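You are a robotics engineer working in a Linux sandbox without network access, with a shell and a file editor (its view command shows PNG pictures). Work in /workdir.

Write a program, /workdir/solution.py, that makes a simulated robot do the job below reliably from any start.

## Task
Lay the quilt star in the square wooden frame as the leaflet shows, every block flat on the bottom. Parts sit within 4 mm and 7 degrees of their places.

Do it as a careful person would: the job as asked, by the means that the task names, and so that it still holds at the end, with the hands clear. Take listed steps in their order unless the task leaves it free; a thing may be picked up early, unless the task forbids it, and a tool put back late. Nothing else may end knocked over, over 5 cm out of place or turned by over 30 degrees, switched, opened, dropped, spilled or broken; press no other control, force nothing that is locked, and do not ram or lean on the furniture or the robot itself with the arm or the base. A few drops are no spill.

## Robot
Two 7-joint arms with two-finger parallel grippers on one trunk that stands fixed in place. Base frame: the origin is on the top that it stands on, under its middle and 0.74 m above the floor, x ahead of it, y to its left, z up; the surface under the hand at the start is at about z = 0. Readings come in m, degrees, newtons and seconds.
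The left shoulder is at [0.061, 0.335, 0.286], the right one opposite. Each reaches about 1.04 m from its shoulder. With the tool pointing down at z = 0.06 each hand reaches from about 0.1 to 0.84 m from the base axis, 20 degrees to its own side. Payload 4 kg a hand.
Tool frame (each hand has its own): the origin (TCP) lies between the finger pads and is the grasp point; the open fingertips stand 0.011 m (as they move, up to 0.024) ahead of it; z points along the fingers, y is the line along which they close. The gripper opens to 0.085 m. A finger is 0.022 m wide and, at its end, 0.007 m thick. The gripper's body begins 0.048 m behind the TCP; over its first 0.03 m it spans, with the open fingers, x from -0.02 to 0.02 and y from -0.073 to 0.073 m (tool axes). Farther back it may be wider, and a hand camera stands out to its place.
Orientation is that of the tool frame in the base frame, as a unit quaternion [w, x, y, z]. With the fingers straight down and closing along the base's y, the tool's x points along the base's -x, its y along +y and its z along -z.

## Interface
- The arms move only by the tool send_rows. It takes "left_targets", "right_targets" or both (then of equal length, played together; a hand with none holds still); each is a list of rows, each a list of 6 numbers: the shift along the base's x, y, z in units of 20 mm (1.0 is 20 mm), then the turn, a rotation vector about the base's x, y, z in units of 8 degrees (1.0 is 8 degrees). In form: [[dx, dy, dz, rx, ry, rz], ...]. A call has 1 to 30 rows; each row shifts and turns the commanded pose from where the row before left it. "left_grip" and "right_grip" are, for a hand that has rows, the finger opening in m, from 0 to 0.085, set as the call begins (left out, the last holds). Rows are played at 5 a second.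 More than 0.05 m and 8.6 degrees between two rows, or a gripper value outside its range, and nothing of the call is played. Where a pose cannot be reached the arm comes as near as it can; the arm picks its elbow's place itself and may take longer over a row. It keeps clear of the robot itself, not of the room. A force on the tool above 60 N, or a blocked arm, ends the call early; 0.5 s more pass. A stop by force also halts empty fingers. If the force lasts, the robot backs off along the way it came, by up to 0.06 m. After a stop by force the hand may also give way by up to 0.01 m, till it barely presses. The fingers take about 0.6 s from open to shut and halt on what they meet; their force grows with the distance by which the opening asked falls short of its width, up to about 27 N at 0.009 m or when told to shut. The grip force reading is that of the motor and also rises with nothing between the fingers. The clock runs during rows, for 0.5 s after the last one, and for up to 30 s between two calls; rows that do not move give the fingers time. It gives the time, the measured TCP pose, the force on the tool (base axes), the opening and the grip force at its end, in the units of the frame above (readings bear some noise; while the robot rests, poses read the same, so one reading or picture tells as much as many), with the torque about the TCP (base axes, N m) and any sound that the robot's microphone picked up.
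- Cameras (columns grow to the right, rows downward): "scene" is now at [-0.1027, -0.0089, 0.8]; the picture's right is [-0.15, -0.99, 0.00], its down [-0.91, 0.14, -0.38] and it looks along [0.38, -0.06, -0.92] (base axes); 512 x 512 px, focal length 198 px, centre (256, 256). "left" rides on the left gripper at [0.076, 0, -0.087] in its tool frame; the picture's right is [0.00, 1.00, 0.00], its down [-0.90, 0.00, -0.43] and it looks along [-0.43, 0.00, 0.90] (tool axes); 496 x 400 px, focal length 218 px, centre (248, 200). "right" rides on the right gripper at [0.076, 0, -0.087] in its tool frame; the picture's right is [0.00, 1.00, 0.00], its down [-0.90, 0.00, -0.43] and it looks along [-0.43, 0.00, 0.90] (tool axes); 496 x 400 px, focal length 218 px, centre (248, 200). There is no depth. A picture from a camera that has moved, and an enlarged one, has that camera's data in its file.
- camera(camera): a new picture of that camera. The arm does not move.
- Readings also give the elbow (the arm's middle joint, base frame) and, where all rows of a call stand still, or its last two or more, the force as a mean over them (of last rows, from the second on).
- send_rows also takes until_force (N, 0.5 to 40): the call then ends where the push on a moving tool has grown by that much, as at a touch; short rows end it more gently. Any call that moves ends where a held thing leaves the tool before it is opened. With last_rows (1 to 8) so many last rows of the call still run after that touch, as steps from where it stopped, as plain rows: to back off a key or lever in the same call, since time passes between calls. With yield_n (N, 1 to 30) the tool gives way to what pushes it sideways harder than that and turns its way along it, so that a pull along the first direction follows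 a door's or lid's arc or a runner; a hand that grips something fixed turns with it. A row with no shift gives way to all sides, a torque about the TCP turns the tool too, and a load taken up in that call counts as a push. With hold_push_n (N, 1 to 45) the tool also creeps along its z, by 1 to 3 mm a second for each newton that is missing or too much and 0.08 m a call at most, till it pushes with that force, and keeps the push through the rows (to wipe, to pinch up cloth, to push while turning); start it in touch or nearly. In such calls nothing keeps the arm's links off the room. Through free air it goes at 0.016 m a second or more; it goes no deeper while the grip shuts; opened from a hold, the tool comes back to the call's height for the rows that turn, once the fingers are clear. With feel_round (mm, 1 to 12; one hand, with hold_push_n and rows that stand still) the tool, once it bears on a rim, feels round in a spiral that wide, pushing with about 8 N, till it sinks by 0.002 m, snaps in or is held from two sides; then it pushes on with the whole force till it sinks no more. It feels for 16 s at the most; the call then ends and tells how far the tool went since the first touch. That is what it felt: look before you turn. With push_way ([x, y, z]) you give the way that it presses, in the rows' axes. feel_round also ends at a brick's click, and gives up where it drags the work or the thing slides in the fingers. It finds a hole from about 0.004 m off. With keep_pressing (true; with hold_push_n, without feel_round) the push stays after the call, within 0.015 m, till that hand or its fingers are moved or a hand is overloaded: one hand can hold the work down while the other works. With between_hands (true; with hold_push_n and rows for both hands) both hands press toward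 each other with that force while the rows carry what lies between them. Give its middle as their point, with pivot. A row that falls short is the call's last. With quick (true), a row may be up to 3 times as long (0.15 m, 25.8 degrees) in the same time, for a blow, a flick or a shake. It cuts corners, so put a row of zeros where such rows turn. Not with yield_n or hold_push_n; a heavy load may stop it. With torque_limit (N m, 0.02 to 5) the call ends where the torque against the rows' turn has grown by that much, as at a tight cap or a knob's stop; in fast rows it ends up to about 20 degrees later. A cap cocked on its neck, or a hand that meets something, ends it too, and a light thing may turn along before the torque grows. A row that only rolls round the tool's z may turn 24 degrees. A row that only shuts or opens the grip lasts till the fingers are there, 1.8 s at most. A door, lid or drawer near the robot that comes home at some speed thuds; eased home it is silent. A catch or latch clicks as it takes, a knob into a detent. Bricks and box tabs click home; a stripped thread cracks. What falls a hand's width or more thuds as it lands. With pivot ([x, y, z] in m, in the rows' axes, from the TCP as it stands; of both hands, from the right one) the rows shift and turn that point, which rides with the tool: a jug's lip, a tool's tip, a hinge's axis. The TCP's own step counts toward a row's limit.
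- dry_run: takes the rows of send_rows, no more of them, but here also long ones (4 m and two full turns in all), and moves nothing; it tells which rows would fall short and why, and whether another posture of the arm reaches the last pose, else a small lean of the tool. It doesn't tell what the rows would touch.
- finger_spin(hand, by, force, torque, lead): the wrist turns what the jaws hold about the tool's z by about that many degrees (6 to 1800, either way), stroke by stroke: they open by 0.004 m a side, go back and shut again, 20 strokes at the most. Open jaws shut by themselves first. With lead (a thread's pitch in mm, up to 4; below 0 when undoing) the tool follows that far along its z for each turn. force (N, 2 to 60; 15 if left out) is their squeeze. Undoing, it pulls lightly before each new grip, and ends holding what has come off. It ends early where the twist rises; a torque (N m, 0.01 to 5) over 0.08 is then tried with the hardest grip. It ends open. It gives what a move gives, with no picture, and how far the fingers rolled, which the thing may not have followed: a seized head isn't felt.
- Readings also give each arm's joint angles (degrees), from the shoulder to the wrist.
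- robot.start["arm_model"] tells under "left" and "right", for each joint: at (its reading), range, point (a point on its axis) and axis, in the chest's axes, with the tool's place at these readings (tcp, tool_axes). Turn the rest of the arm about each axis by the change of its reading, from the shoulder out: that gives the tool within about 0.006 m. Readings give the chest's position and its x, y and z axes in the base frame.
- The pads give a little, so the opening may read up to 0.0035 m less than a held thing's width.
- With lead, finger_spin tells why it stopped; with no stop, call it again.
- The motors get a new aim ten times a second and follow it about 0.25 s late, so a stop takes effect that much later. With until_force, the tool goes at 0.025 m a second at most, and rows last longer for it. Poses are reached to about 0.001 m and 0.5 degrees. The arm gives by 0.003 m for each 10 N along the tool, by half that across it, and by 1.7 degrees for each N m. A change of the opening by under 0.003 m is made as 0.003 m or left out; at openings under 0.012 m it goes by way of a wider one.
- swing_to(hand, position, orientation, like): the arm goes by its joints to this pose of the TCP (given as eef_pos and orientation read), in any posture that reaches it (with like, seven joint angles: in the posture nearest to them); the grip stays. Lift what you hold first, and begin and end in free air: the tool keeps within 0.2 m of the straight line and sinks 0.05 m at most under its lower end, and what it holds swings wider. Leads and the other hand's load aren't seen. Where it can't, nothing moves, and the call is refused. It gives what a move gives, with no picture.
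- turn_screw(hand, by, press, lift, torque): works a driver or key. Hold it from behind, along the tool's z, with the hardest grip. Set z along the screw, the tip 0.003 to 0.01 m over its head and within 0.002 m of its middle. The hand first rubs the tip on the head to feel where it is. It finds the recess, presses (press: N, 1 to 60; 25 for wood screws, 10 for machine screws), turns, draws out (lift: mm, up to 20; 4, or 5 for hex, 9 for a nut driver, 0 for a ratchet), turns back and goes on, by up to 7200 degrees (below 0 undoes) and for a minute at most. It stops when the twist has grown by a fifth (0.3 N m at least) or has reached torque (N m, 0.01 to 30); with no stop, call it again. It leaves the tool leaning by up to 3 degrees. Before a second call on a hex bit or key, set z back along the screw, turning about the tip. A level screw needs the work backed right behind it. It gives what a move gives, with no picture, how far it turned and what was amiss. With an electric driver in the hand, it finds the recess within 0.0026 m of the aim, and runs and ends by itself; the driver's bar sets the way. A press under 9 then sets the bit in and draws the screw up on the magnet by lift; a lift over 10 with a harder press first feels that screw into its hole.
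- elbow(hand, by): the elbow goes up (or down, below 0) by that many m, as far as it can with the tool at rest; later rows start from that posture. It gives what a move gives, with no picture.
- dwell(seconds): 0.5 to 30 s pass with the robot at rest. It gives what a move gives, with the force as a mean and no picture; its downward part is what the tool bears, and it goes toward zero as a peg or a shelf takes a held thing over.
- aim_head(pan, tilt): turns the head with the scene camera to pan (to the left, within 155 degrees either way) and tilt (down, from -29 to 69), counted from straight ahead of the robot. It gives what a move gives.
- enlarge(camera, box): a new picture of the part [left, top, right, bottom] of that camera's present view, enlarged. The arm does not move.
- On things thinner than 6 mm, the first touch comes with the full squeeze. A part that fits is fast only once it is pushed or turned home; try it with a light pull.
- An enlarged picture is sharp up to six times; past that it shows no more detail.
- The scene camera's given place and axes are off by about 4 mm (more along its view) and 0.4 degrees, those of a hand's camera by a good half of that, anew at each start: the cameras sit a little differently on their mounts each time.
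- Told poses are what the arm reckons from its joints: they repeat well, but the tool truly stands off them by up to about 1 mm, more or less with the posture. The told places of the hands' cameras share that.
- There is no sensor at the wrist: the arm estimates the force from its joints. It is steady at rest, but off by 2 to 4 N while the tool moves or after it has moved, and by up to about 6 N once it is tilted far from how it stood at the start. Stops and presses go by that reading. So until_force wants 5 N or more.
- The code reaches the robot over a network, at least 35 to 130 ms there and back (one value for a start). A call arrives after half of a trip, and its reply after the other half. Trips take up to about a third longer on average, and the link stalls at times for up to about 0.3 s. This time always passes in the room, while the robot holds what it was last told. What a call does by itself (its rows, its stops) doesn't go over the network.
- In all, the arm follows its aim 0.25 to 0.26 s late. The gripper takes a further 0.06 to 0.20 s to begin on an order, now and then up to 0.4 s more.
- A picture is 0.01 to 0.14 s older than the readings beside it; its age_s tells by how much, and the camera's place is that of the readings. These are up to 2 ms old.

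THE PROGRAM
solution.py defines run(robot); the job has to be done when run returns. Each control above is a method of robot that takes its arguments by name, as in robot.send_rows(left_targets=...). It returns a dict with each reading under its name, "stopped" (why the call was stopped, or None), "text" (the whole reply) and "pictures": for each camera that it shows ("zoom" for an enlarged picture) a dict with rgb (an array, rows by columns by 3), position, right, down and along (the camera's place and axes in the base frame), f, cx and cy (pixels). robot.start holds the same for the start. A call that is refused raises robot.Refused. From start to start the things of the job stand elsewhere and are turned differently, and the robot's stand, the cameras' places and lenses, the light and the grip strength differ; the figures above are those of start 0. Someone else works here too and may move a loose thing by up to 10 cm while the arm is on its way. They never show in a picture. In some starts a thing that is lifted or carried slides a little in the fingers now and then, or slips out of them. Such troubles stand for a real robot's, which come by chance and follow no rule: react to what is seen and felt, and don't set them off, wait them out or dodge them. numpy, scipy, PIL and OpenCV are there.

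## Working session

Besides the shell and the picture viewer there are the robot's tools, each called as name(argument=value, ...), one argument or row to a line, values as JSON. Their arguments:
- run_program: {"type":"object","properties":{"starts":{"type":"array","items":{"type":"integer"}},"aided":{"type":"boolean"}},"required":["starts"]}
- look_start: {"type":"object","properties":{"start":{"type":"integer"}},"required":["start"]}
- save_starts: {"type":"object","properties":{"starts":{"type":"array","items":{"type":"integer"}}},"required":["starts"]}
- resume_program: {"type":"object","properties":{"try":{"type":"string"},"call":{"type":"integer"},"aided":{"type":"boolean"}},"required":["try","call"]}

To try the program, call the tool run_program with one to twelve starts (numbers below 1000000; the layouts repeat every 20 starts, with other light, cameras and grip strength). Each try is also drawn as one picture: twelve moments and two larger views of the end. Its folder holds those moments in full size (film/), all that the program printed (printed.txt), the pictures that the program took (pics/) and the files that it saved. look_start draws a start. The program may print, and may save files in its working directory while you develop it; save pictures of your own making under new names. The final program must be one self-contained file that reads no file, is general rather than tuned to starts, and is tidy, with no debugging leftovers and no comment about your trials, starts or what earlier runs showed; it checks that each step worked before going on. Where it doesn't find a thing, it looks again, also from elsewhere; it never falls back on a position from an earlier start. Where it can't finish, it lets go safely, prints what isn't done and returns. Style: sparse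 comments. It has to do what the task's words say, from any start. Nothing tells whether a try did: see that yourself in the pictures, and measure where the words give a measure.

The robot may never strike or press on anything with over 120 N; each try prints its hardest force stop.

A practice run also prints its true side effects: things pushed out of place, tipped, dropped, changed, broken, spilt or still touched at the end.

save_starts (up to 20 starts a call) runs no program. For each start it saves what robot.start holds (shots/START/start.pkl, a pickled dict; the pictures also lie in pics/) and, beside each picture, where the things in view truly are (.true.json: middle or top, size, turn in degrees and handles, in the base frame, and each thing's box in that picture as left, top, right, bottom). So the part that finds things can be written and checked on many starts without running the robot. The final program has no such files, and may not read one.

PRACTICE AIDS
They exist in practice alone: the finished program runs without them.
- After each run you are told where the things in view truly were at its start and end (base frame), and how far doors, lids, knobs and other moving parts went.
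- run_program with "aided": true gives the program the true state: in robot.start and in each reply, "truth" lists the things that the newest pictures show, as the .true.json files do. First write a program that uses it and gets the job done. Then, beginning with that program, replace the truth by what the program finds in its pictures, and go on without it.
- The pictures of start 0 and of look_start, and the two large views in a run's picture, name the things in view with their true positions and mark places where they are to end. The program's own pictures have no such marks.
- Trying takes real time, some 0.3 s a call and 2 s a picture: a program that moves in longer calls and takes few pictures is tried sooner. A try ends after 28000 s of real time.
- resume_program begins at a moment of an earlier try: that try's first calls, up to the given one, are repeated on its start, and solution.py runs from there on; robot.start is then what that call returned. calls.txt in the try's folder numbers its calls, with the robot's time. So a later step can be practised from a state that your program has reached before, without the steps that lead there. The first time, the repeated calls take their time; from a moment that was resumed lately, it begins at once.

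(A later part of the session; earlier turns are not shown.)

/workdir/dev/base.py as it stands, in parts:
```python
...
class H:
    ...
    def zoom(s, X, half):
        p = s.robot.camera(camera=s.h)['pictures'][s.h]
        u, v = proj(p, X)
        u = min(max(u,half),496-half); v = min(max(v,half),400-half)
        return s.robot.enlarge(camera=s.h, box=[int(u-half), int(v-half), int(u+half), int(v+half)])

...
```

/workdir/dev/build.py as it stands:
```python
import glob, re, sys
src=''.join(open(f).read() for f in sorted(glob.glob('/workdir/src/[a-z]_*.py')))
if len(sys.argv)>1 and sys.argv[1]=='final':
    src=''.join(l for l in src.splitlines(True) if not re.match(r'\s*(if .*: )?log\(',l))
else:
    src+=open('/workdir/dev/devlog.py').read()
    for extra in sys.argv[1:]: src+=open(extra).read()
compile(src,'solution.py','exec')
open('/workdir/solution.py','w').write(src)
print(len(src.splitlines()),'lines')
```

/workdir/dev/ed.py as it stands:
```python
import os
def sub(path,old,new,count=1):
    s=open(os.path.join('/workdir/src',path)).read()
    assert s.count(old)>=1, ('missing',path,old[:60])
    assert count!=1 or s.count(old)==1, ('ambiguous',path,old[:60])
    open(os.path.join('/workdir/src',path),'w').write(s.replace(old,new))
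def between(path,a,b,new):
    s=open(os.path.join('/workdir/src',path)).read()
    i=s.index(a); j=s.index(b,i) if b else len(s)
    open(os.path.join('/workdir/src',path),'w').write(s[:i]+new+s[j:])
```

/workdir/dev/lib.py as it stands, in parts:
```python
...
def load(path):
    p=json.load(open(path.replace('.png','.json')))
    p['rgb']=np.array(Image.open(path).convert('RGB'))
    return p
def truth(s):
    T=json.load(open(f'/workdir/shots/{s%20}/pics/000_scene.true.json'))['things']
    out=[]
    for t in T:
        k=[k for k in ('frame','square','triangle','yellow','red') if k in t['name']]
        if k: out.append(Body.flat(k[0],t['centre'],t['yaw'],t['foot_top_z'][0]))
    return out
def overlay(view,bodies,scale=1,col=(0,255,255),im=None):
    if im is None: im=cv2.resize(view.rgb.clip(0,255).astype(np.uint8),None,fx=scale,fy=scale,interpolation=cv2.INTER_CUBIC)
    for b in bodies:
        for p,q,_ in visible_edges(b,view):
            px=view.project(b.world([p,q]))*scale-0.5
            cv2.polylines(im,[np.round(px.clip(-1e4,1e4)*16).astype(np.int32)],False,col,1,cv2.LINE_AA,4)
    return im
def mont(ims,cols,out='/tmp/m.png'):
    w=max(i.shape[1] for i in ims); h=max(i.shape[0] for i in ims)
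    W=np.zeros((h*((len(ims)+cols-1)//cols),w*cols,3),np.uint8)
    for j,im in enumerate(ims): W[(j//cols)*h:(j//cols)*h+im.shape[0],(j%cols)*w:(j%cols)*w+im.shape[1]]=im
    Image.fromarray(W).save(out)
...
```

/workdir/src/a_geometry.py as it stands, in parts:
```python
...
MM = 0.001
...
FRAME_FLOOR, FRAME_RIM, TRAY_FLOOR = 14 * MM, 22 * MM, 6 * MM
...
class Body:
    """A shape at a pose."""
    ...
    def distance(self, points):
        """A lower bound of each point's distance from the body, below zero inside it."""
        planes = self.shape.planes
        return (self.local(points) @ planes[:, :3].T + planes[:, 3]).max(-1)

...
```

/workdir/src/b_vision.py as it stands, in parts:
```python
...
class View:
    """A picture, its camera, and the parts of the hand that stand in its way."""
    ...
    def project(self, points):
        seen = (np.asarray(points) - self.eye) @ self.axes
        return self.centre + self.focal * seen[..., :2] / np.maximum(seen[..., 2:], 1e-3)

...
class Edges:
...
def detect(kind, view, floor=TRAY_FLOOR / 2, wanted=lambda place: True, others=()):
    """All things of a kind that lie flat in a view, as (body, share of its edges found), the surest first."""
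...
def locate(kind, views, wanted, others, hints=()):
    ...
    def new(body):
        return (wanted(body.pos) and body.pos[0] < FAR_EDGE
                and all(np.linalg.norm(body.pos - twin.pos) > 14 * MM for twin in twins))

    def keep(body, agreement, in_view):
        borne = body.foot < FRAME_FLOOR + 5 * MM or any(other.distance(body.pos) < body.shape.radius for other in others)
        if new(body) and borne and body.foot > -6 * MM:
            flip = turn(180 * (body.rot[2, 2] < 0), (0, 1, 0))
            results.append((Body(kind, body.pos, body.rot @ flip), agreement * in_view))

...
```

```bash
cd /workdir && cp -r src bak/src_018 && python3 dev/build.py final && grep -n "log(\|open(\|pickle\|truth\|print(" solution.py; awk 'length>120{print FILENAME":"FNR": "length}' solution.py; python3 - <<'E'
import ast,collections
src=open('/workdir/solution.py').read(); T=ast.parse(src)
loads=collections.Counter()
for n in ast.walk(T):
    if isinstance(n,ast.Name) and isinstance(n.ctx,ast.Load): loads[n.id]+=1
    if isinstance(n,ast.Attribute) and isinstance(n.ctx,ast.Load): loads[n.attr]+=1
for n in ast.walk(T):
    if isinstance(n,(ast.FunctionDef,ast.ClassDef)) and not loads[n.name] and not n.name.startswith('__'): print('unused def',n.name)
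    if isinstance(n,ast.Attribute) and isinstance(n.ctx,ast.Store) and not loads[n.attr]: print('unused attr',n.attr)
    if isinstance(n,ast.FunctionDef):
        st={x.id for x in ast.walk(n) if isinstance(x,ast.Name) and isinstance(x.ctx,ast.Store)}|{a.arg for a in n.args.args}
        ld={x.id for x in ast.walk(n) if isinstance(x,ast.Name) and isinstance(x.ctx,ast.Load)}
        if st-ld-{'_','self'}: print('unused local',n.name,st-ld-{'_','self'})
for n in T.body:
    if isinstance(n,ast.Assign):
        for x in ast.walk(n):
            if isinstance(x,ast.Name) and isinstance(x.ctx,ast.Store) and not loads[x.id]: print('unused global',x.id)
    if isinstance(n,(ast.Import,ast.ImportFrom)):
        for a in n.names:
            if not loads[a.asname or a.name]: print('unused import',a.name)
import builtins
defined={x.id for x in ast.walk(T) if isinstance(x,ast.Name) and isinstance(x.ctx,ast.Store)}|{x.name for x in ast.walk(T) if isinstance(x,(ast.FunctionDef,ast.ClassDef))}|{x.arg for x in ast.walk(T) if isinstance(x,ast.arg)}|{(a.asname or a.name) for x in ast.walk(T) if isinstance(x,(ast.Import,ast.ImportFrom)) for a in x.names}|{x.name for x in ast.walk(T) if isinstance(x,ast.ExceptHandler)}
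print('undefined',{x.id for x in ast.walk(T) if isinstance(x,ast.Name) and isinstance(x.ctx,ast.Load)}-defined-set(dir(builtins)))
E
grep -n "#" solution.py; grep -n -B1 -A1 "^$" solution.py | head -0; cat -s solution.py | wc -l
```

```text
1637 lines
301:    red, green, blue = np.moveaxis(np.log(rgb + 6.0), -1, 0)
566:    logs = np.log(cv2.GaussianBlur(view.rgb, (0, 0), 0.7) + 6.0)
737:        logs = cv2.GaussianBlur(np.log(view.sample(pixels) + 6), (0, 0), 0.8)
1624:                print(f"The {arm.side} arm did not get clear: {trouble}.")
1627:            print(f"Not done. Blocks not in their places: {', '.join(missing)}. Last setback: {self.setback}.")
1629:            print("The star is laid." if self.inspected else "The star is laid, but the last look at it failed.")
solution.py:702: 121
unused def run
undefined set()
15:# ---------------------------------------------------------------- the parts
21:FAR_EDGE = 0.53  # the leaflet stands beyond it
201:# ---------------------------------------------------------------- the hand
297:# ---------------------------------------------------------------- seeing
746:# ---------------------------------------------------------------- moving
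753:RIGHT_LIMIT = -0.46  # a wall stands on that side
991:# ---------------------------------------------------------------- the job
997:PATIENCE = 100  # steps without a further block laid
1051:        self.laid = {}  # by (kind, quarter), in the frame's axes
1053:        self.lost = []  # where they were last known to be
1054:        self.vacant = []  # finds that a closer look did not bear out
1062:    # What is where
1298:    # Choosing
1359:    # Taking
1427:    # Carrying and laying
1563:    # The whole
1572
```

```bash
cd /workdir && python3 - <<'E'
import sys; sys.path.insert(0,'/workdir/dev')
from lib import *
ims=[]
for s in range(20):
    v=View(load(f'shots/{s}/pics/000_scene.png'))
    raw=np.array(Image.open(f'shots/{s}/pics/000_scene.png').convert('RGB'))
    p=v.project(np.array([0.62,0.0,0.08])).astype(int)
    ims.append(cv2.resize(raw[max(0,p[1]-45):p[1]+45,max(0,p[0]-110):p[0]+110],None,fx=1.6,fy=1.6,interpolation=cv2.INTER_CUBIC))
mont(ims,4)
E
```

```text
(no output)
```

View /tmp/m.png

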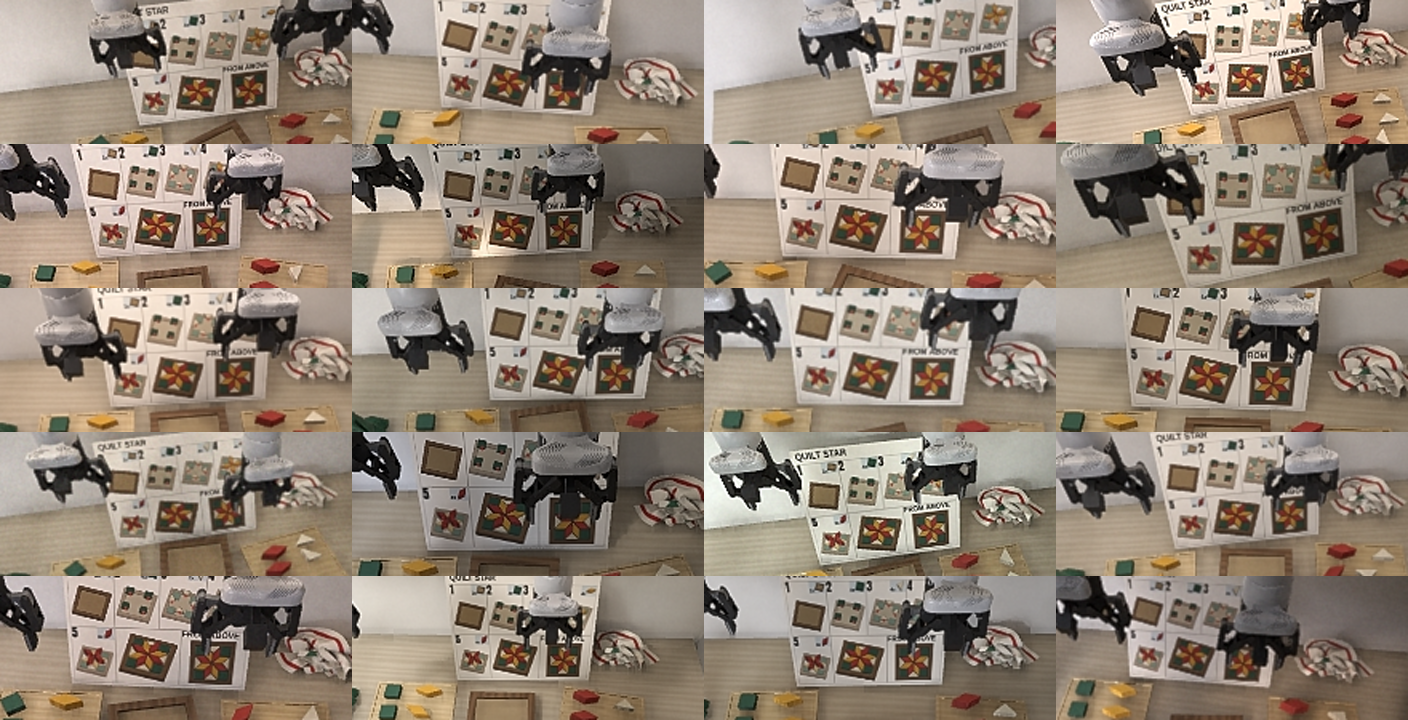

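```bash
cd /workdir && python3 - <<'E'
import sys; sys.path.insert(0,'dev')
from ed import *
sub('b_vision.py','''        borne = body.foot < FRAME_FLOOR + 5 * MM or any(other.distance(body.pos) < body.shape.radius for other in others)
        if new(body) and borne and body.foot > -6 * MM:
''','''        propped = any(other.distance(body.pos) < body.shape.radius for other in others)
        if new(body) and body.foot > -6 * MM and (propped or body.foot < FRAME_FLOOR + 5 * MM):
''')
E
python3 dev/build.py; cat dev/sum.sh
```

```text
1740 lines
for d in "$@"; do echo ${d#runs/} drops $(grep -c DROP $d/log.txt) slips $(grep -c "left the tool" $d/log.txt) aside $(grep -c "^aside" $d/log.txt) reloc $(grep -c "^relocate" $d/log.txt) dry $(grep -c "^dry" $d/log.txt) $(grep TROUBLE $d/log.txt | grep -v "test drop\|slipped" | cut -c9-70 | sort | uniq -c | tr -s ' ' | tr '\n' ';'); done
```

run_program(
  starts=[100,101,102,103,104,105,106,107,108,109],
)

```text
start 100: the program ran to its end; ended at 1017 s after 724 calls; force stops 0; side effects: none; picture: runs/019_start100/film.png
truly, at the start (base frame, m): square wooden frame middle [0.336, -0.088, 0.011], turned 111.0 degrees; square block middle [0.211, 0.266, 0.015], turned -88.0 degrees; square block middle [0.287, 0.266, 0.015], turned -93.0 degrees; square block middle [0.363, 0.266, 0.015], turned -89.0 degrees; square block middle [0.44, 0.252, 0.015], turned -145.0 degrees; triangle block middle [0.199, -0.424, 0.015], turned -89.0 degrees; triangle block middle [0.27, -0.44, 0.015], turned 89.0 degrees; triangle block middle [0.351, -0.428, 0.015], turned -90.0 degrees; triangle block middle [0.426, -0.43, 0.015], turned -93.0 degrees; yellow diamond block middle [0.079, 0.08, 0.013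], turned 68.0 degrees; yellow diamond block middle [0.281, 0.133, 0.019], turned 93.0 degrees; yellow diamond block middle [0.366, 0.139, 0.019], turned -101.0 degrees; yellow diamond block middle [0.439, 0.153, 0.019], turned -92.0 degrees; red diamond block middle [0.202, -0.307, 0.023], turned -89.0 degrees; red diamond block middle [0.283, -0.332, 0.023], turned -113.0 degrees; red diamond block middle [0.354, -0.311, 0.023], turned -90.0 degrees
truly, at the end (base frame, m): square wooden frame middle [0.336, -0.088, 0.011], turned 111.0 degrees; square block middle [0.304, -0.161, 0.023], turned -159.0 degrees; square block middle [0.264, -0.057, 0.023], turned -69.0 degrees; square block middle [0.369, -0.016, 0.023], turned -69.0 degrees; square block middle [0.409, -0.121, 0.023], turned 111.0 degrees; triangle block middle [0.277, -0.111, 0.023], turned -69.0 degrees; triangle block middle [0.314, -0.03, 0.023], turned -160.0 degrees; triangle block middle [0.395, -0.066, 0.023], turned 111.0 degrees; triangle block middle [0.359, -0.147, 0.023], turned -159.0 degrees; yellow diamond block middle [0.305, -0.119, 0.027], turned 43.0 degrees; yellow diamond block middle [0.366, -0.12, 0.027], turned -47.0 degrees; yellow diamond block middle [0.306, -0.057, 0.027], turned -47.0 degrees; yellow diamond block middle [0.368, -0.059, 0.027], turned -137.0 degrees; red diamond block middle [0.335, -0.132, 0.031], turned -92.0 degrees; red diamond block middle [0.294, -0.088, 0.031], turned -2.0 degrees; red diamond block middle [0.338, -0.046, 0.031], turned -92.0 degrees
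The star is laid.

start 101: the program ran to its end; ended at 838 s after 562 calls; force stops 0; side effects: none; picture: runs/019_start101/film.png
truly, at the start (base frame, m): square wooden frame middle [0.302, 0.046, 0.011], turned 176.0 degrees; square block middle [0.174, 0.296, 0.009], turned -133.0 degrees; square block middle [0.337, 0.366, 0.015], turned -93.0 degrees; square block middle [0.413, 0.366, 0.015], turned -89.0 degrees; square block middle [0.489, 0.366, 0.015], turned -92.0 degrees; triangle block middle [0.239, -0.303, 0.015], turned 139.0 degrees; triangle block middle [0.331, -0.319, 0.015], turned -40.0 degrees; triangle block middle [0.398, -0.324, 0.015], turned -86.0 degrees; triangle block middle [0.474, -0.32, 0.015], turned -89.0 degrees; yellow diamond block middle [0.172, 0.22, 0.013], turned -165.0 degrees; yellow diamond block middle [0.337, 0.253, 0.019], turned -93.0 degrees; yellow diamond block middle [0.413, 0.253, 0.019], turned -89.0 degrees; yellow diamond block middle [0.499, 0.214, 0.019], turned -56.0 degrees; red diamond block middle [0.24, -0.216, 0.023], turned -85.0 degrees; red diamond block middle [0.316, -0.212, 0.023], turned -90.0 degrees; red diamond block middle [0.404, -0.2, 0.023], turned 79.0 degrees
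truly, at the end (base frame, m): square wooden frame middle [0.302, 0.046, 0.011], turned 176.0 degrees; square block middle [0.243, -0.006, 0.023], turned 176.0 degrees; square block middle [0.354, -0.014, 0.023], turned -94.0 degrees; square block middle [0.25, 0.106, 0.023], turned 176.0 degrees; square block middle [0.361, 0.098, 0.023], turned 86.0 degrees; triangle block middle [0.306, 0.109, 0.023], turned 176.0 degrees; triangle block middle [0.365, 0.043, 0.023], turned 86.0 degrees; triangle block middle [0.297, -0.017, 0.023], turned -4.0 degrees; triangle block middle [0.239, 0.051, 0.023], turned -93.0 degrees; yellow diamond block middle [0.343, 0.06, 0.027], turned -161.0 degrees; yellow diamond block middle [0.316, 0.005, 0.027], turned -71.0 degrees; yellow diamond block middle [0.288, 0.086, 0.027], turned -71.0 degrees; yellow diamond block middle [0.261, 0.032, 0.027], turned 19.0 degrees; red diamond block middle [0.339, 0.027, 0.031], turned -26.0 degrees; red diamond block middle [0.283, 0.008, 0.031], turned -116.0 degrees; red diamond block middle [0.264, 0.065, 0.031], turned 154.0 degrees
The star is laid.

start 102: the program ran to its end; ended at 699 s after 512 calls; force stops 0; side effects: none; picture: runs/019_start102/film.png
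truly, at the start (base frame, m): square wooden frame middle [0.328, -0.173, 0.011], turned -175.0 degrees; square block middle [0.18, 0.019, 0.009], turned 70.0 degrees; square block middle [0.316, 0.142, 0.015], turned 28.0 degrees; square block middle [0.392, 0.18, 0.015], turned 92.0 degrees; square block middle [0.489, 0.166, 0.015], turned -92.0 degrees; triangle block middle [0.238, -0.515, 0.015], turned -85.0 degrees; triangle block middle [0.314, -0.511, 0.015], turned -90.0 degrees; triangle block middle [0.369, -0.52, 0.015], turned -92.0 degrees; triangle block middle [0.466, -0.526, 0.015], turned 40.0 degrees; yellow diamond block middle [0.116, 0.182, 0.013], turned -61.0 degrees; yellow diamond block middle [0.315, 0.034, 0.019], turned 120.0 degrees; yellow diamond block middle [0.413, 0.053, 0.019], turned -89.0 degrees; yellow diamond block middle [0.489, 0.053, 0.019], turned -92.0 degrees; red diamond block middle [0.231, -0.398, 0.023], turned -85.0 degrees; red diamond block middle [0.307, -0.394, 0.023], turned -90.0 degrees; red diamond block middle [0.383, -0.434, 0.023], turned 99.0 degrees
truly, at the end (base frame, m): square wooden frame middle [0.327, -0.173, 0.011], turned -175.0 degrees; square block middle [0.388, -0.224, 0.023], turned 95.0 degrees; square block middle [0.276, -0.234, 0.023], turned -85.0 degrees; square block middle [0.266, -0.122, 0.023], turned 5.0 degrees; square block middle [0.378, -0.113, 0.023], turned -85.0 degrees; triangle block middle [0.265, -0.179, 0.023], turned -85.0 degrees; triangle block middle [0.39, -0.167, 0.023], turned 95.0 degrees; triangle block middle [0.333, -0.236, 0.023], turned 5.0 degrees; triangle block middle [0.321, -0.11, 0.023], turned -175.0 degrees; yellow diamond block middle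 [0.365, -0.153, 0.027], turned -153.0 degrees; yellow diamond block middle [0.289, -0.193, 0.027], turned 27.0 degrees; yellow diamond block middle [0.307, -0.135, 0.027], turned -63.0 degrees; yellow diamond block middle [0.348, -0.212, 0.027], turned -62.0 degrees; red diamond block middle [0.315, -0.215, 0.031], turned -108.0 degrees; red diamond block middle [0.368, -0.186, 0.031], turned -17.0 degrees; red diamond block middle [0.287, -0.16, 0.031], turned 162.0 degrees
The star is laid.

start 103: the program ran to its end; ended at 566 s after 453 calls; force stops 0; side effects: none; picture: runs/019_start103/film.png
truly, at the start (base frame, m): square wooden frame middle [0.418, -0.064, 0.011], turned 93.0 degrees; square block middle [0.172, 0.2, 0.009], turned 130.0 degrees; square block middle [0.255, 0.287, 0.015], turned 105.0 degrees; square block middle [0.413, 0.266, 0.015], turned -89.0 degrees; square block middle [0.489, 0.266, 0.015], turned -92.0 degrees; triangle block middle [0.224, -0.42, 0.015], turned 135.0 degrees; triangle block middle [0.331, -0.369, 0.015], turned -1.0 degrees; triangle block middle [0.396, -0.414, 0.015], turned -95.0 degrees; triangle block middle [0.471, -0.422, 0.015], turned -98.0 degrees; yellow diamond block middle [0.12, 0.084, 0.013], turned -113.0 degrees; yellow diamond block middle [0.337, 0.153, 0.019], turned -93.0 degrees; yellow diamond block middle [0.413, 0.153, 0.019], turned -89.0 degrees; yellow diamond block middle [0.489, 0.153, 0.019], turned -92.0 degrees; red diamond block middle [0.257, -0.282, 0.023], turned -94.0 degrees; red diamond block middle [0.333, -0.29, 0.023], turned -99.0 degrees; red diamond block middle [0.408, -0.298, 0.023], turned -95.0 degrees
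truly, at the end (base frame, m): square wooden frame middle [0.418, -0.064, 0.011], turned 93.0 degrees; square block middle [0.359, -0.011, 0.023], turned -177.0 degrees; square block middle [0.365, -0.123, 0.023], turned 93.0 degrees; square block middle [0.471, -0.006, 0.023], turned -177.0 degrees; square block middle [0.477, -0.117, 0.023], turned -87.0 degrees; triangle block middle [0.415, -0.001, 0.023], turned -177.0 degrees; triangle block middle [0.355, -0.067, 0.023], turned -87.0 degrees; triangle block middle [0.421, -0.127, 0.023], turned 3.0 degrees; triangle block middle [0.481, -0.061, 0.023], turned 93.0 degrees; yellow diamond block middle [0.457, -0.045, 0.027], turned -155.0 degrees; yellow diamond block middle [0.4, -0.025, 0.027], turned -64.0 degrees; yellow diamond block middle [0.437, -0.104, 0.027], turned -65.0 degrees; yellow diamond block middle [0.379, -0.082, 0.027], turned -155.0 degrees; red diamond block middle [0.379, -0.05, 0.031], turned -20.0 degrees; red diamond block middle [0.404, -0.104, 0.031], turned -110.0 degrees; red diamond block middle [0.433, -0.023, 0.031], turned -110.0 degrees
The star is laid.

start 104: the program ran to its end; ended at 631 s after 467 calls; force stops 0; side effects: none; picture: runs/019_start104/film.png
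truly, at the start (base frame, m): square wooden frame middle [0.378, 0.016, 0.011], turned 2.0 degrees; square block middle [0.194, 0.255, 0.009], turned -90.0 degrees; square block middle [0.337, 0.366, 0.015], turned -93.0 degrees; square block middle [0.409, 0.349, 0.015], turned -18.0 degrees; square block middle [0.497, 0.377, 0.015], turned 81.0 degrees; triangle block middle [0.21, -0.283, 0.015], turned 29.0 degrees; triangle block middle [0.291, -0.323, 0.015], turned -106.0 degrees; triangle block middle [0.348, -0.355, 0.015], turned -76.0 degrees; triangle block middle [0.446, -0.324, 0.015], turned -31.0 degrees; yellow diamond block middle [0.168, 0.339, 0.013], turned 82.0 degrees; yellow diamond block middle [0.308, 0.204, 0.019], turned -30.0 degrees; yellow diamond block middle [0.41, 0.22, 0.019], turned 52.0 degrees; yellow diamond block middle [0.504, 0.262, 0.019], turned 87.0 degrees; red diamond block middle [0.242, -0.192, 0.023], turned -101.0 degrees; red diamond block middle [0.316, -0.222, 0.023], turned 56.0 degrees; red diamond block middle [0.391, -0.225, 0.023], turned -102.0 degrees
truly, at the end (base frame, m): square wooden frame middle [0.378, 0.016, 0.011], turned 2.0 degrees; square block middle [0.436, -0.038, 0.023], turned -178.0 degrees; square block middle [0.32, 0.069, 0.023], turned -178.0 degrees; square block middle [0.431, 0.074, 0.023], turned -88.0 degrees; square block middle [0.324, -0.042, 0.023], turned -87.0 degrees; triangle block middle [0.376, 0.079, 0.023], turned -178.0 degrees; triangle block middle [0.315, 0.013, 0.023], turned -88.0 degrees; triangle block middle [0.381, -0.047, 0.023], turned 2.0 degrees; triangle block middle [0.441, 0.02, 0.023], turned 92.0 degrees; yellow diamond block middle [0.339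, -0.002, 0.027], turned 25.0 degrees; yellow diamond block middle [0.418, 0.035, 0.027], turned 25.0 degrees; yellow diamond block middle [0.397, -0.024, 0.027], turned -65.0 degrees; yellow diamond block middle [0.36, 0.056, 0.027], turned 115.0 degrees; red diamond block middle [0.419, 0.0, 0.031], turned -21.0 degrees; red diamond block middle [0.339, 0.031, 0.031], turned -20.0 degrees; red diamond block middle [0.393, 0.057, 0.031], turned -110.0 degrees
The star is laid.

start 105: the program ran to its end; ended at 681 s after 515 calls; force stops 0; side effects: none; picture: runs/019_start105/film.png
truly, at the start (base frame, m): square wooden frame middle [0.345, 0.028, 0.011], turned 165.0 degrees; square block middle [0.261, 0.366, 0.015], turned -88.0 degrees; square block middle [0.337, 0.366, 0.015], turned -93.0 degrees; square block middle [0.413, 0.366, 0.015], turned -89.0 degrees; square block middle [0.489, 0.366, 0.015], turned -92.0 degrees; triangle block middle [0.232, -0.313, 0.015], turned -92.0 degrees; triangle block middle [0.308, -0.318, 0.015], turned -97.0 degrees; triangle block middle [0.383, -0.296, 0.015], turned -138.0 degrees; triangle block middle [0.46, -0.327, 0.015], turned -96.0 degrees; yellow diamond block middle [0.169, 0.245, 0.013], turned 103.0 degrees; yellow diamond block middle [0.337, 0.253, 0.019], turned -93.0 degrees; yellow diamond block middle [0.413, 0.253, 0.019], turned -89.0 degrees; yellow diamond block middle [0.489, 0.253, 0.019], turned -92.0 degrees; red diamond block middle [0.24, -0.196, 0.023], turned -92.0 degrees; red diamond block middle [0.316, -0.201, 0.023], turned -97.0 degrees; red diamond block middle [0.392, -0.205, 0.023], turned -93.0 degrees
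truly, at the end (base frame, m): square wooden frame middle [0.345, 0.028, 0.011], turned 165.0 degrees; square block middle [0.384, -0.041, 0.023], turned -105.0 degrees; square block middle [0.276, -0.011, 0.023], turned 164.0 degrees; square block middle [0.306, 0.097, 0.023], turned 165.0 degrees; square block middle [0.414, 0.067, 0.023], turned 75.0 degrees; triangle block middle [0.285, 0.045, 0.023], turned -105.0 degrees; triangle block middle [0.328, -0.033, 0.023], turned -15.0 degrees; triangle block middle [0.362, 0.089, 0.023], turned 165.0 degrees; triangle block middle [0.406, 0.012, 0.023], turned 75.0 degrees; yellow diamond block middle [0.302, 0.023, 0.027], turned 7.0 degrees; yellow diamond block middle [0.351, -0.015, 0.027], turned -83.0 degrees; yellow diamond block middle [0.34, 0.07, 0.027], turned -83.0 degrees; yellow diamond block middle [0.388, 0.033, 0.027], turned 7.0 degrees; red diamond block middle [0.38, 0.001, 0.031], turned -38.0 degrees; red diamond block middle [0.372, 0.063, 0.031], turned -129.0 degrees; red diamond block middle [0.312, 0.054, 0.031], turned -38.0 degrees
The star is laid.

start 106: the program ran to its end; ended at 676 s after 470 calls; force stops 0; side effects: none; picture: runs/019_start106/film.png
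truly, at the start (base frame, m): square wooden frame middle [0.391, 0.021, 0.011], turned 163.0 degrees; square block middle [0.261, 0.366, 0.015], turned -88.0 degrees; square block middle [0.332, 0.34, 0.015], turned 146.0 degrees; square block middle [0.413, 0.366, 0.015], turned -89.0 degrees; square block middle [0.489, 0.378, 0.015], turned -46.0 degrees; triangle block middle [0.218, -0.37, 0.015], turned -94.0 degrees; triangle block middle [0.291, -0.335, 0.015], turned 74.0 degrees; triangle block middle [0.368, -0.33, 0.015], turned 148.0 degrees; triangle block middle [0.463, -0.357, 0.015], turned -94.0 degrees; yellow diamond block middle [0.175, 0.336, 0.013], turned -56.0 degrees; yellow diamond block middle [0.348, 0.228, 0.019], turned 100.0 degrees; yellow diamond block middle [0.413, 0.253, 0.019], turned -89.0 degrees; yellow diamond block middle [0.489, 0.253, 0.019], turned -92.0 degrees; red diamond block middle [0.238, -0.234, 0.023], turned -90.0 degrees; red diamond block middle [0.324, -0.21, 0.023], turned 122.0 degrees; red diamond block middle [0.39, -0.238, 0.023], turned -91.0 degrees
truly, at the end (base frame, m): square wooden frame middle [0.391, 0.022, 0.011], turned 163.0 degrees; square block middle [0.428, -0.048, 0.023], turned -107.0 degrees; square block middle [0.321, -0.015, 0.023], turned -17.0 degrees; square block middle [0.354, 0.092, 0.023], turned 163.0 degrees; square block middle [0.461, 0.059, 0.023], turned -17.0 degrees; triangle block middle [0.409, 0.082, 0.023], turned 163.0 degrees; triangle block middle [0.451, 0.004, 0.023], turned 73.0 degrees; triangle block middle [0.331, 0.041, 0.023], turned -107.0 degrees; triangle block middle [0.373, -0.038, 0.023], turned -17.0 degrees; yellow diamond block middle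 [0.347, 0.018, 0.027], turned -174.0 degrees; yellow diamond block middle [0.395, -0.022, 0.027], turned 96.0 degrees; yellow diamond block middle [0.387, 0.065, 0.027], turned -85.0 degrees; yellow diamond block middle [0.435, 0.026, 0.027], turned 5.0 degrees; red diamond block middle [0.364, -0.012, 0.031], turned -129.0 degrees; red diamond block middle [0.424, -0.005, 0.031], turned 141.0 degrees; red diamond block middle [0.358, 0.049, 0.031], turned -39.0 degrees
The star is laid.

start 107: the program ran to its end; ended at 776 s after 547 calls; force stops 0; side effects: none; picture: runs/019_start107/film.png
truly, at the start (base frame, m): square wooden frame middle [0.336, -0.102, 0.011], turned -87.0 degrees; square block middle [0.124, 0.213, 0.009], turned -146.0 degrees; square block middle [0.296, 0.269, 0.015], turned 21.0 degrees; square block middle [0.363, 0.266, 0.015], turned -89.0 degrees; square block middle [0.424, 0.24, 0.015], turned -89.0 degrees; triangle block middle [0.259, -0.431, 0.015], turned -71.0 degrees; triangle block middle [0.331, -0.453, 0.015], turned -137.0 degrees; triangle block middle [0.438, -0.474, 0.015], turned -135.0 degrees; yellow diamond block middle [0.211, 0.153, 0.019], turned -88.0 degrees; yellow diamond block middle [0.287, 0.153, 0.019], turned -93.0 degrees; yellow diamond block middle [0.363, 0.153, 0.019], turned -89.0 degrees; yellow diamond block middle [0.439, 0.153, 0.019], turned -92.0 degrees; red diamond block middle [0.175, -0.38, 0.023], turned -93.0 degrees; red diamond block middle [0.251, -0.338, 0.023], turned -85.0 degrees; red diamond block middle [0.326, -0.305, 0.023], turned -2.0 degrees; red diamond block middle [0.421, -0.366, 0.023], turned 75.0 degrees
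truly, at the end (base frame, m): square wooden frame middle [0.336, -0.103, 0.011], turned -87.0 degrees; square block middle [0.394, -0.157, 0.023], turned -177.0 degrees; square block middle [0.283, -0.162, 0.023], turned 3.0 degrees; square block middle [0.278, -0.049, 0.023], turned -177.0 degrees; square block middle [0.39, -0.045, 0.023], turned -87.0 degrees; triangle block middle [0.333, -0.04, 0.023], turned -177.0 degrees; triangle block middle [0.273, -0.106, 0.023], turned -87.0 degrees; triangle block middle [0.399, -0.1, 0.023], turned 92.0 degrees; triangle block middle [0.339, -0.166, 0.023], turned 3.0 degrees; yellow diamond block middle [0.317, -0.064, 0.027], turned -65.0 degrees; yellow diamond block middle [0.376, -0.085, 0.027], turned -155.0 degrees; yellow diamond block middle [0.355, -0.142, 0.027], turned -65.0 degrees; yellow diamond block middle [0.297, -0.121, 0.027], turned -155.0 degrees; red diamond block middle [0.377, -0.118, 0.031], turned -20.0 degrees; red diamond block middle [0.35, -0.062, 0.031], turned -110.0 degrees; red diamond block middle [0.295, -0.089, 0.031], turned -20.0 degrees
The star is laid.

start 108: the program ran to its end; ended at 582 s after 459 calls; force stops 0; side effects: none; picture: runs/019_start108/film.png
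truly, at the start (base frame, m): square wooden frame middle [0.414, -0.022, 0.011], turned -88.0 degrees; square block middle [0.261, 0.316, 0.015], turned -88.0 degrees; square block middle [0.337, 0.316, 0.015], turned -93.0 degrees; square block middle [0.413, 0.316, 0.015], turned -89.0 degrees; square block middle [0.489, 0.316, 0.015], turned -92.0 degrees; triangle block middle [0.242, -0.337, 0.015], turned 75.0 degrees; triangle block middle [0.319, -0.37, 0.015], turned -106.0 degrees; triangle block middle [0.39, -0.389, 0.015], turned -179.0 degrees; triangle block middle [0.471, -0.348, 0.015], turned -91.0 degrees; yellow diamond block middle [0.173, 0.197, 0.013], turned 13.0 degrees; yellow diamond block middle [0.315, 0.193, 0.019], turned 87.0 degrees; yellow diamond block middle [0.382, 0.165, 0.019], turned -118.0 degrees; yellow diamond block middle [0.489, 0.203, 0.019], turned -92.0 degrees; red diamond block middle [0.24, -0.237, 0.023], turned -87.0 degrees; red diamond block middle [0.368, -0.211, 0.023], turned -26.0 degrees; red diamond block middle [0.4, -0.314, 0.023], turned 60.0 degrees
truly, at the end (base frame, m): square wooden frame middle [0.414, -0.022, 0.011], turned -88.0 degrees; square block middle [0.356, 0.032, 0.023], turned -178.0 degrees; square block middle [0.468, 0.036, 0.023], turned -178.0 degrees; square block middle [0.361, -0.08, 0.023], turned -178.0 degrees; square block middle [0.472, -0.076, 0.023], turned 92.0 degrees; triangle block middle [0.412, 0.04, 0.023], turned -178.0 degrees; triangle block middle [0.477, -0.02, 0.023], turned 92.0 degrees; triangle block middle [0.352, -0.024, 0.023], turned -88.0 degrees; triangle block middle [0.417, -0.085, 0.023], turned 2.0 degrees; yellow diamond block middle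 [0.376, -0.04, 0.027], turned 25.0 degrees; yellow diamond block middle [0.397, 0.017, 0.027], turned 115.0 degrees; yellow diamond block middle [0.455, -0.004, 0.027], turned -155.0 degrees; yellow diamond block middle [0.433, -0.062, 0.027], turned -65.0 degrees; red diamond block middle [0.375, -0.008, 0.031], turned -20.0 degrees; red diamond block middle [0.454, -0.036, 0.031], turned -20.0 degrees; red diamond block middle [0.4, -0.062, 0.031], turned 69.0 degrees
The star is laid.

start 109: the program ran to its end; ended at 663 s after 500 calls; force stops 0; side effects: none; picture: runs/019_start109/film.png
truly, at the start (base frame, m): square wooden frame middle [0.417, -0.052, 0.011], turned 7.0 degrees; square block middle [0.269, 0.127, 0.015], turned 28.0 degrees; square block middle [0.322, 0.252, 0.015], turned -4.0 degrees; square block middle [0.406, 0.277, 0.015], turned -88.0 degrees; square block middle [0.482, 0.278, 0.015], turned -91.0 degrees; triangle block middle [0.242, -0.422, 0.015], turned -83.0 degrees; triangle block middle [0.318, -0.415, 0.015], turned -88.0 degrees; triangle block middle [0.401, -0.434, 0.015], turned 103.0 degrees; triangle block middle [0.408, -0.366, 0.015], turned -169.0 degrees; yellow diamond block middle [0.162, 0.278, 0.013], turned -103.0 degrees; yellow diamond block middle [0.332, 0.162, 0.019], turned -92.0 degrees; yellow diamond block middle [0.408, 0.164, 0.019], turned -88.0 degrees; yellow diamond block middle [0.489, 0.137, 0.019], turned -106.0 degrees; red diamond block middle [0.232, -0.305, 0.023], turned -83.0 degrees; red diamond block middle [0.309, -0.331, 0.023], turned 178.0 degrees; red diamond block middle [0.383, -0.291, 0.023], turned -84.0 degrees
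truly, at the end (base frame, m): square wooden frame middle [0.418, -0.053, 0.011], turned 7.0 degrees; square block middle [0.369, -0.115, 0.023], turned 7.0 degrees; square block middle [0.355, -0.004, 0.023], turned -83.0 degrees; square block middle [0.467, 0.01, 0.023], turned -173.0 degrees; square block middle [0.48, -0.102, 0.023], turned -83.0 degrees; triangle block middle [0.425, -0.115, 0.023], turned 7.0 degrees; triangle block middle [0.48, -0.046, 0.023], turned 97.0 degrees; triangle block middle [0.356, -0.06, 0.023], turned -84.0 degrees; triangle block middle [0.41, 0.01, 0.023], turned -173.0 degrees; yellow diamond block middle [0.456, -0.032, 0.027], turned -151.0 degrees; yellow diamond block middle [0.439, -0.091, 0.027], turned -61.0 degrees; yellow diamond block middle [0.397, -0.015, 0.027], turned -61.0 degrees; yellow diamond block middle [0.38, -0.074, 0.027], turned -151.0 degrees; red diamond block middle [0.377, -0.042, 0.031], turned -16.0 degrees; red diamond block middle [0.46, -0.065, 0.031], turned 164.0 degrees; red diamond block middle [0.429, -0.011, 0.031], turned -106.0 degrees
The star is laid.
```

```bash
cd /workdir && bash dev/sum.sh runs/019_*; for d in runs/019_*; do echo $d $(grep -c PUSHED $d/log.txt) $(grep "  seen" $d/log.txt | tail -16 | sed 's/.*\[\(.*\)\] \(.*\)/\1 \2/' | awk '{r=sqrt($1*$1+$2*$2); if(r>m)m=r; a=$3<0?-$3:$3; if(a>b)b=a} END{print "max off",m,"max turn",b,NR}'); done; grep "TROUBLE\|^relocate\|^aside\|^take\|blocked" runs/019_start100/log.txt | cut -c1-100 | sed -n 4,24p; ls runs/019_start100 | grep -v case
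```

```text
019_start100 drops 0 slips 7 aside 6 reloc 10 dry 3
019_start101 drops 0 slips 0 aside 2 reloc 2 dry 0 1 the frame is not where it was;
019_start102 drops 0 slips 0 aside 3 reloc 0 dry 0
019_start103 drops 0 slips 0 aside 1 reloc 0 dry 0
019_start104 drops 0 slips 1 aside 1 reloc 1 dry 0
019_start105 drops 0 slips 1 aside 2 reloc 3 dry 0 1 the frame is not where it was;
019_start106 drops 0 slips 0 aside 3 reloc 0 dry 1
019_start107 drops 0 slips 0 aside 4 reloc 2 dry 5
019_start108 drops 0 slips 0 aside 1 reloc 0 dry 0
019_start109 drops 0 slips 1 aside 2 reloc 2 dry 1
runs/019_start100 4 max off 1.0198 max turn 1.3 16
runs/019_start101 7 max off 0.824621 max turn 1 16
runs/019_start102 0 max off 1.3 max turn 1.1 16
runs/019_start103 3 max off 1 max turn 0.6 16
runs/019_start104 1 max off 1.34536 max turn 0.8 16
runs/019_start105 4 max off 1.20416 max turn 1 16
runs/019_start106 1 max off 1.26491 max turn 1.4 16
runs/019_start107 3 max off 1.62788 max turn 0.7 16
runs/019_start108 1 max off 1.30384 max turn 0.6 16
runs/019_start109 4 max off 1.40357 max turn 2 16
take left [388.0 -121.1 22.5] -86 slant 0 cost 0 open 0.055
take left [362.7 269.0 13.7] 1 slant 0 cost 0 open 0.055
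take right [286.7 269.4 13.9] 87 slant 0 cost 0.7 open 0.055
TROUBLE a block slipped out
relocate square [274.7 47.3 14.5] [289.5 63.2 17.1] 16 0.98
take right [289.5 63.2 17.1] 35 slant 16 cost 1.6 open 0.055
take right [210.1 269.6 14.7] 92 slant 0 cost 1.4 open 0.055
take right [352.0 -432.3 11.7] 270 slant 0 cost 0 open 0.04182
take right [428.1 -433.8 12.0] 267 slant 0 cost 0 open 0.04182
TROUBLE a block slipped out
relocate triangle [386.8 -260.6 14.5] [388.7 -350.4 15.1] 2 0.9
relocate triangle [388.6 -350.8 14.5] [389.3 -350.3 13.9] 0 0.87
take right [389.3 -350.3 14.5] 27 slant 0 cost 0.8 open 0.03582
take left [269.9 -445.1 12.0] 270 slant 30 cost 4 open 0.04182
aside [158.0 -84.0 14.5] 60 tilt 0
take left [155.8 -83.0 8.5] 241 slant 0 cost 0 open 0.04182
take left [199.7 -422.2 13.0] -90 slant 30 cost 5.2 open 0.04182
aside [158.0 -120.0 14.5] -120 tilt 0
take left [156.8 -120.2 8.5] 240 slant 0 cost 0 open 0.04182
take left [439.5 155.3 16.8] -70 slant 0 cost 0 open 0.04183
take left [367.8 142.4 14.6] -78 slant 0 cost 0 open 0.04183
calls.txt
film
film.png
log.txt
pics
printed.txt
solution.py
```

View /workdir/runs/019_start100/film.png

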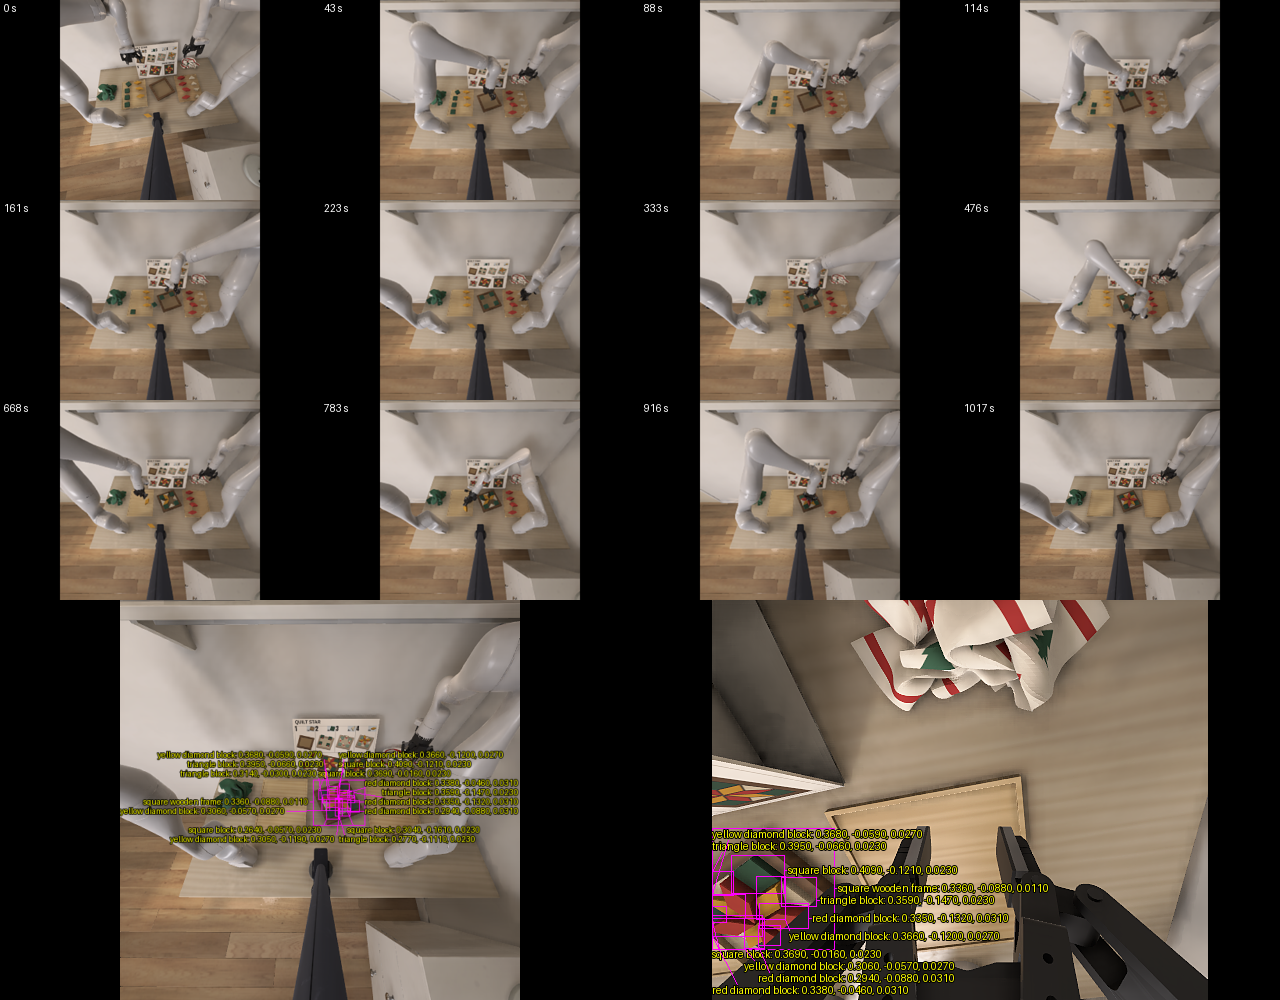

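```bash
cd /workdir && for s in 101 105; do grep -B7 -A3 "not where" runs/019_start$s/log.txt | grep -v "  go\|elbow\|miss" | cut -c1-110; echo; done; for d in runs/019_*; do grep -B1 PUSHED $d/log.txt | grep -v "^--" | cut -c1-60 | paste - -; done
```

```text
   noted red [316.8 -213.5 18.6] 89.6 1
   noted red [239.9 -217.2 19.5] 94.6 1
   noted red [469.8 -205.6 19.1] 90.7 0.91
choose square [417.2 368.7 12.1] 1 0 ((0.7,0.7,0.7,0.7),(0.7,0.7,0.7,0.7),(25,25,25,25),(0.8,0.8,0.8,0.8))
TROUBLE the frame is not where it was
survey frames (([302.2 31.3 9.3],86,0.67))
   noted square [417.3 368.7 12.1] 1 1

   noted red [324.2 -201.0 18.0] 84.3 1
   noted red [248.6 -197.4 17.5] 89.2 1
   noted red [475.7 -207.8 18.9] 85.6 0.93
choose square [335.3 364.8 9.5] -2 1 ((0.7,0.7,0.7,0.7),(0.7,0.7,0.7,0.7),(25,25,25,25),(0.8,0.8,0.8,0.8))
TROUBLE the frame is not where it was
survey frames (([350.8 28.4 3.5],75.4,0.83))
   noted square [411.2 366.2 9.3] 1.8 1

  frame [-0.8 -0.0 0.1] 0.03 0.63 0.29	  PUSHED? [6.8 -19.8 0.0] -0.01 0.55 0.31
  frame [0.6 -0.7 -0.6] 0.2 0.73 0.38	  PUSHED? [6.8 1.7 -0.6] -0.01 0.58 0.32
  frame [-0.1 -0.2 -0.3] 0.51 0.72 0.46	  PUSHED? [6.5 -19.9 0.1] 0.01 0.77 0.37
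  frame [-0.7 -0.1 -0.2] 0.19 0.74 0.38	  PUSHED? [-0.7 -0.1 -0.2] 0.21 0.73 0.38
  frame [2.2 6.5 -0.1] 0.37 0.64 0.42	  PUSHED? [0.8 -14.6 -0.0] 0.39 0.98 0.71
  frame [-0.9 -0.0 0.2] 0.06 0.66 0.29	  PUSHED? [0.4 21.1 0.3] 0.04 0.6 0.32
  frame [1.4 0.0 -0.2] 0.28 0.44 0.23	  PUSHED? [0.4 -14.0 -0.2] 0.27 0.9 0.69
  frame [2.0 -0.0 -0.2] 0.23 0.45 0.26	  PUSHED? [1.0 -13.7 -0.0] 0.26 0.89 0.7
  frame [1.6 0.0 0.1] 0.25 0.41 0.22	  PUSHED? [0.7 -14.0 -0.0] 0.22 0.91 0.7
  frame [1.4 0.0 0.2] 0.35 0.39 0.21	  PUSHED? [0.7 -14.0 -0.1] 0.27 0.89 0.69
  frame [2.8 7.4 -0.1] 0.31 0.64 0.4	  PUSHED? [1.3 -13.6 -0.1] 0.3 0.85 0.65
  frame [-0.2 0.4 -0.1] 0.02 0.71 0.39	  PUSHED? [-0.3 0.4 -0.1] 0.03 0.75 0.41
  frame [-0.1 -0.3 0.0] -0.04 0.6 0.3	  PUSHED? [-0.3 2.9 0.2] -0.04 0.66 0.34
  frame [-0.0 -0.3 0.2] -0.04 0.7 0.34	  PUSHED? [-0.0 -0.4 0.2] -0.04 0.69 0.34
  frame [-0.4 0.1 0.2] 0.03 0.73 0.37	  PUSHED? [-0.8 1.5 -1.1] 0.02 0.67 0.34
  frame [-0.0 0.2 0.1] -0.19 0.74 0.19	  PUSHED? [1.7 6.4 0.1] -0.21 0.81 0.23
  frame [-0.3 -0.2 -0.1] 0.03 0.57 0.27	  PUSHED? [-0.3 -0.3 -0.0] -0.04 0.59 0.28
  frame [-0.3 0.3 -0.4] -0.16 0.74 0.27	  PUSHED? [-0.3 0.3 -0.3] -0.17 0.76 0.28
  frame [-0.7 -1.0 0.2] 0.04 0.66 0.39	  PUSHED? [-0.6 -1.1 0.3] -0.01 0.67 0.4
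  frame [-0.9 -0.8 -0.1] 0.09 0.65 0.35	  PUSHED? [-0.9 -0.6 -0.1] 0.11 0.71 0.38
  frame [-0.1 0.5 -0.1] 0 0.56 0.23	  PUSHED? [6.0 0.7 -0.2] -0 0.61 0.3
  frame [-0.0 0.0 0.4] -0.38 0.73 0.33	  PUSHED? [-0.1 0.2 0.2] -0.39 0.74 0.34
  frame [0.3 -0.3 0.6] -0.16 0.72 0.35	  PUSHED? [0.3 -0.7 0.8] -0.15 0.66 0.36
  frame [0.1 -0.2 -0.0] 0.38 0.7 0.24	  PUSHED? [0.3 -0.4 -0.0] 0.65 0.72 0.26
  frame [0.1 0.2 -0.2] 0.11 0.57 0.3	  PUSHED? [0.1 0.1 -0.2] 0.09 0.56 0.29
  frame [-0.2 -0.5 0.1] 0.08 0.7 0.42	  PUSHED? [-0.2 -0.5 0.1] 0.08 0.7 0.42
  frame [-1.2 1.9 0.1] 0.03 0.71 0.36	  PUSHED? [-1.3 1.9 0.1] 0.01 0.72 0.36
  frame [0.3 -0.2 -0.1] -0.04 0.69 0.3	  PUSHED? [0.5 -0.9 0.2] 0.02 0.56 0.32
```

```bash
cd /workdir && grep "^survey\|^calibrated" runs/019_start101/log.txt | cut -c1-110 | head -8; cat > /tmp/t.py <<'E'
import sys,time; sys.path.insert(0,'/workdir/dev')
from lib import *
ims=[]
for s in (101,105):
    T=[b for b in truth(s) if b.kind=='frame'][0]
    fs=sorted(glob.glob(f'runs/019_start{s}/pics/*zoom.png'), key=lambda f:int(os.path.basename(f).split('_')[0]))
    for f in [fs[1]]+fs[3:6]:
        v=View(load(f)); r=detect('frame',v,0.0)
        print(s,f[-12:],[(((b.pos-T.pos)*1e3).round().tolist(),round(float(q),2)) for b,q in r])
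        im=overlay(v,[Body('rim',b.pos,b.rot,b.shape) for b,_ in r[:1]])
        if v.eye[2]>0.6:
            p=v.project(T.pos).astype(int); im=im[max(0,p[1]-140):p[1]+140,max(0,p[0]-174):p[0]+174]
        else: im=cv2.resize(im,None,fx=0.7,fy=0.7,interpolation=cv2.INTER_AREA)
        ims.append(im)
mont(ims,4)
E
python3 /tmp/t.py
```

```text
survey frames (([301.1 46.6 12.8],86,0.86))
survey frames (([302.2 31.3 9.3],86,0.67))
calibrated left [-1.9 -1.0 3.9 -0.1 -0.9 -0.2] [-0.5 14.5 0.0]
survey frames (([301.3 60.9 12.1],86,0.82))
calibrated right [1.2 1.8 1.8 -4.3 -0.5 -0.4] [0.5 -14.2 0.0]
survey frames (([301.0 60.9 12.6],85.9,0.77))
survey frames (([301.0 60.8 12.5],85.9,0.79))
survey frames (([300.7 60.6 13.1],85.9,0.76))
101 010_zoom.png [([-1.0, 1.0, 2.0], 0.86)]
101 015_zoom.png [([2.0, -1.0, 4.0], 0.94)]
101 019_zoom.png [([-1.0, -2.0, 4.0], 0.79)]
101 023_zoom.png [([-1.0, 22.0, 3.0], 0.55)]
105 010_zoom.png [([7.0, 0.0, -9.0], 0.83)]
105 015_zoom.png [([1.0, 1.0, 0.0], 0.89)]
105 019_zoom.png [([0.0, 1.0, 0.0], 0.83)]
105 022_zoom.png [([7.0, 21.0, -0.0], 0.52)]
```

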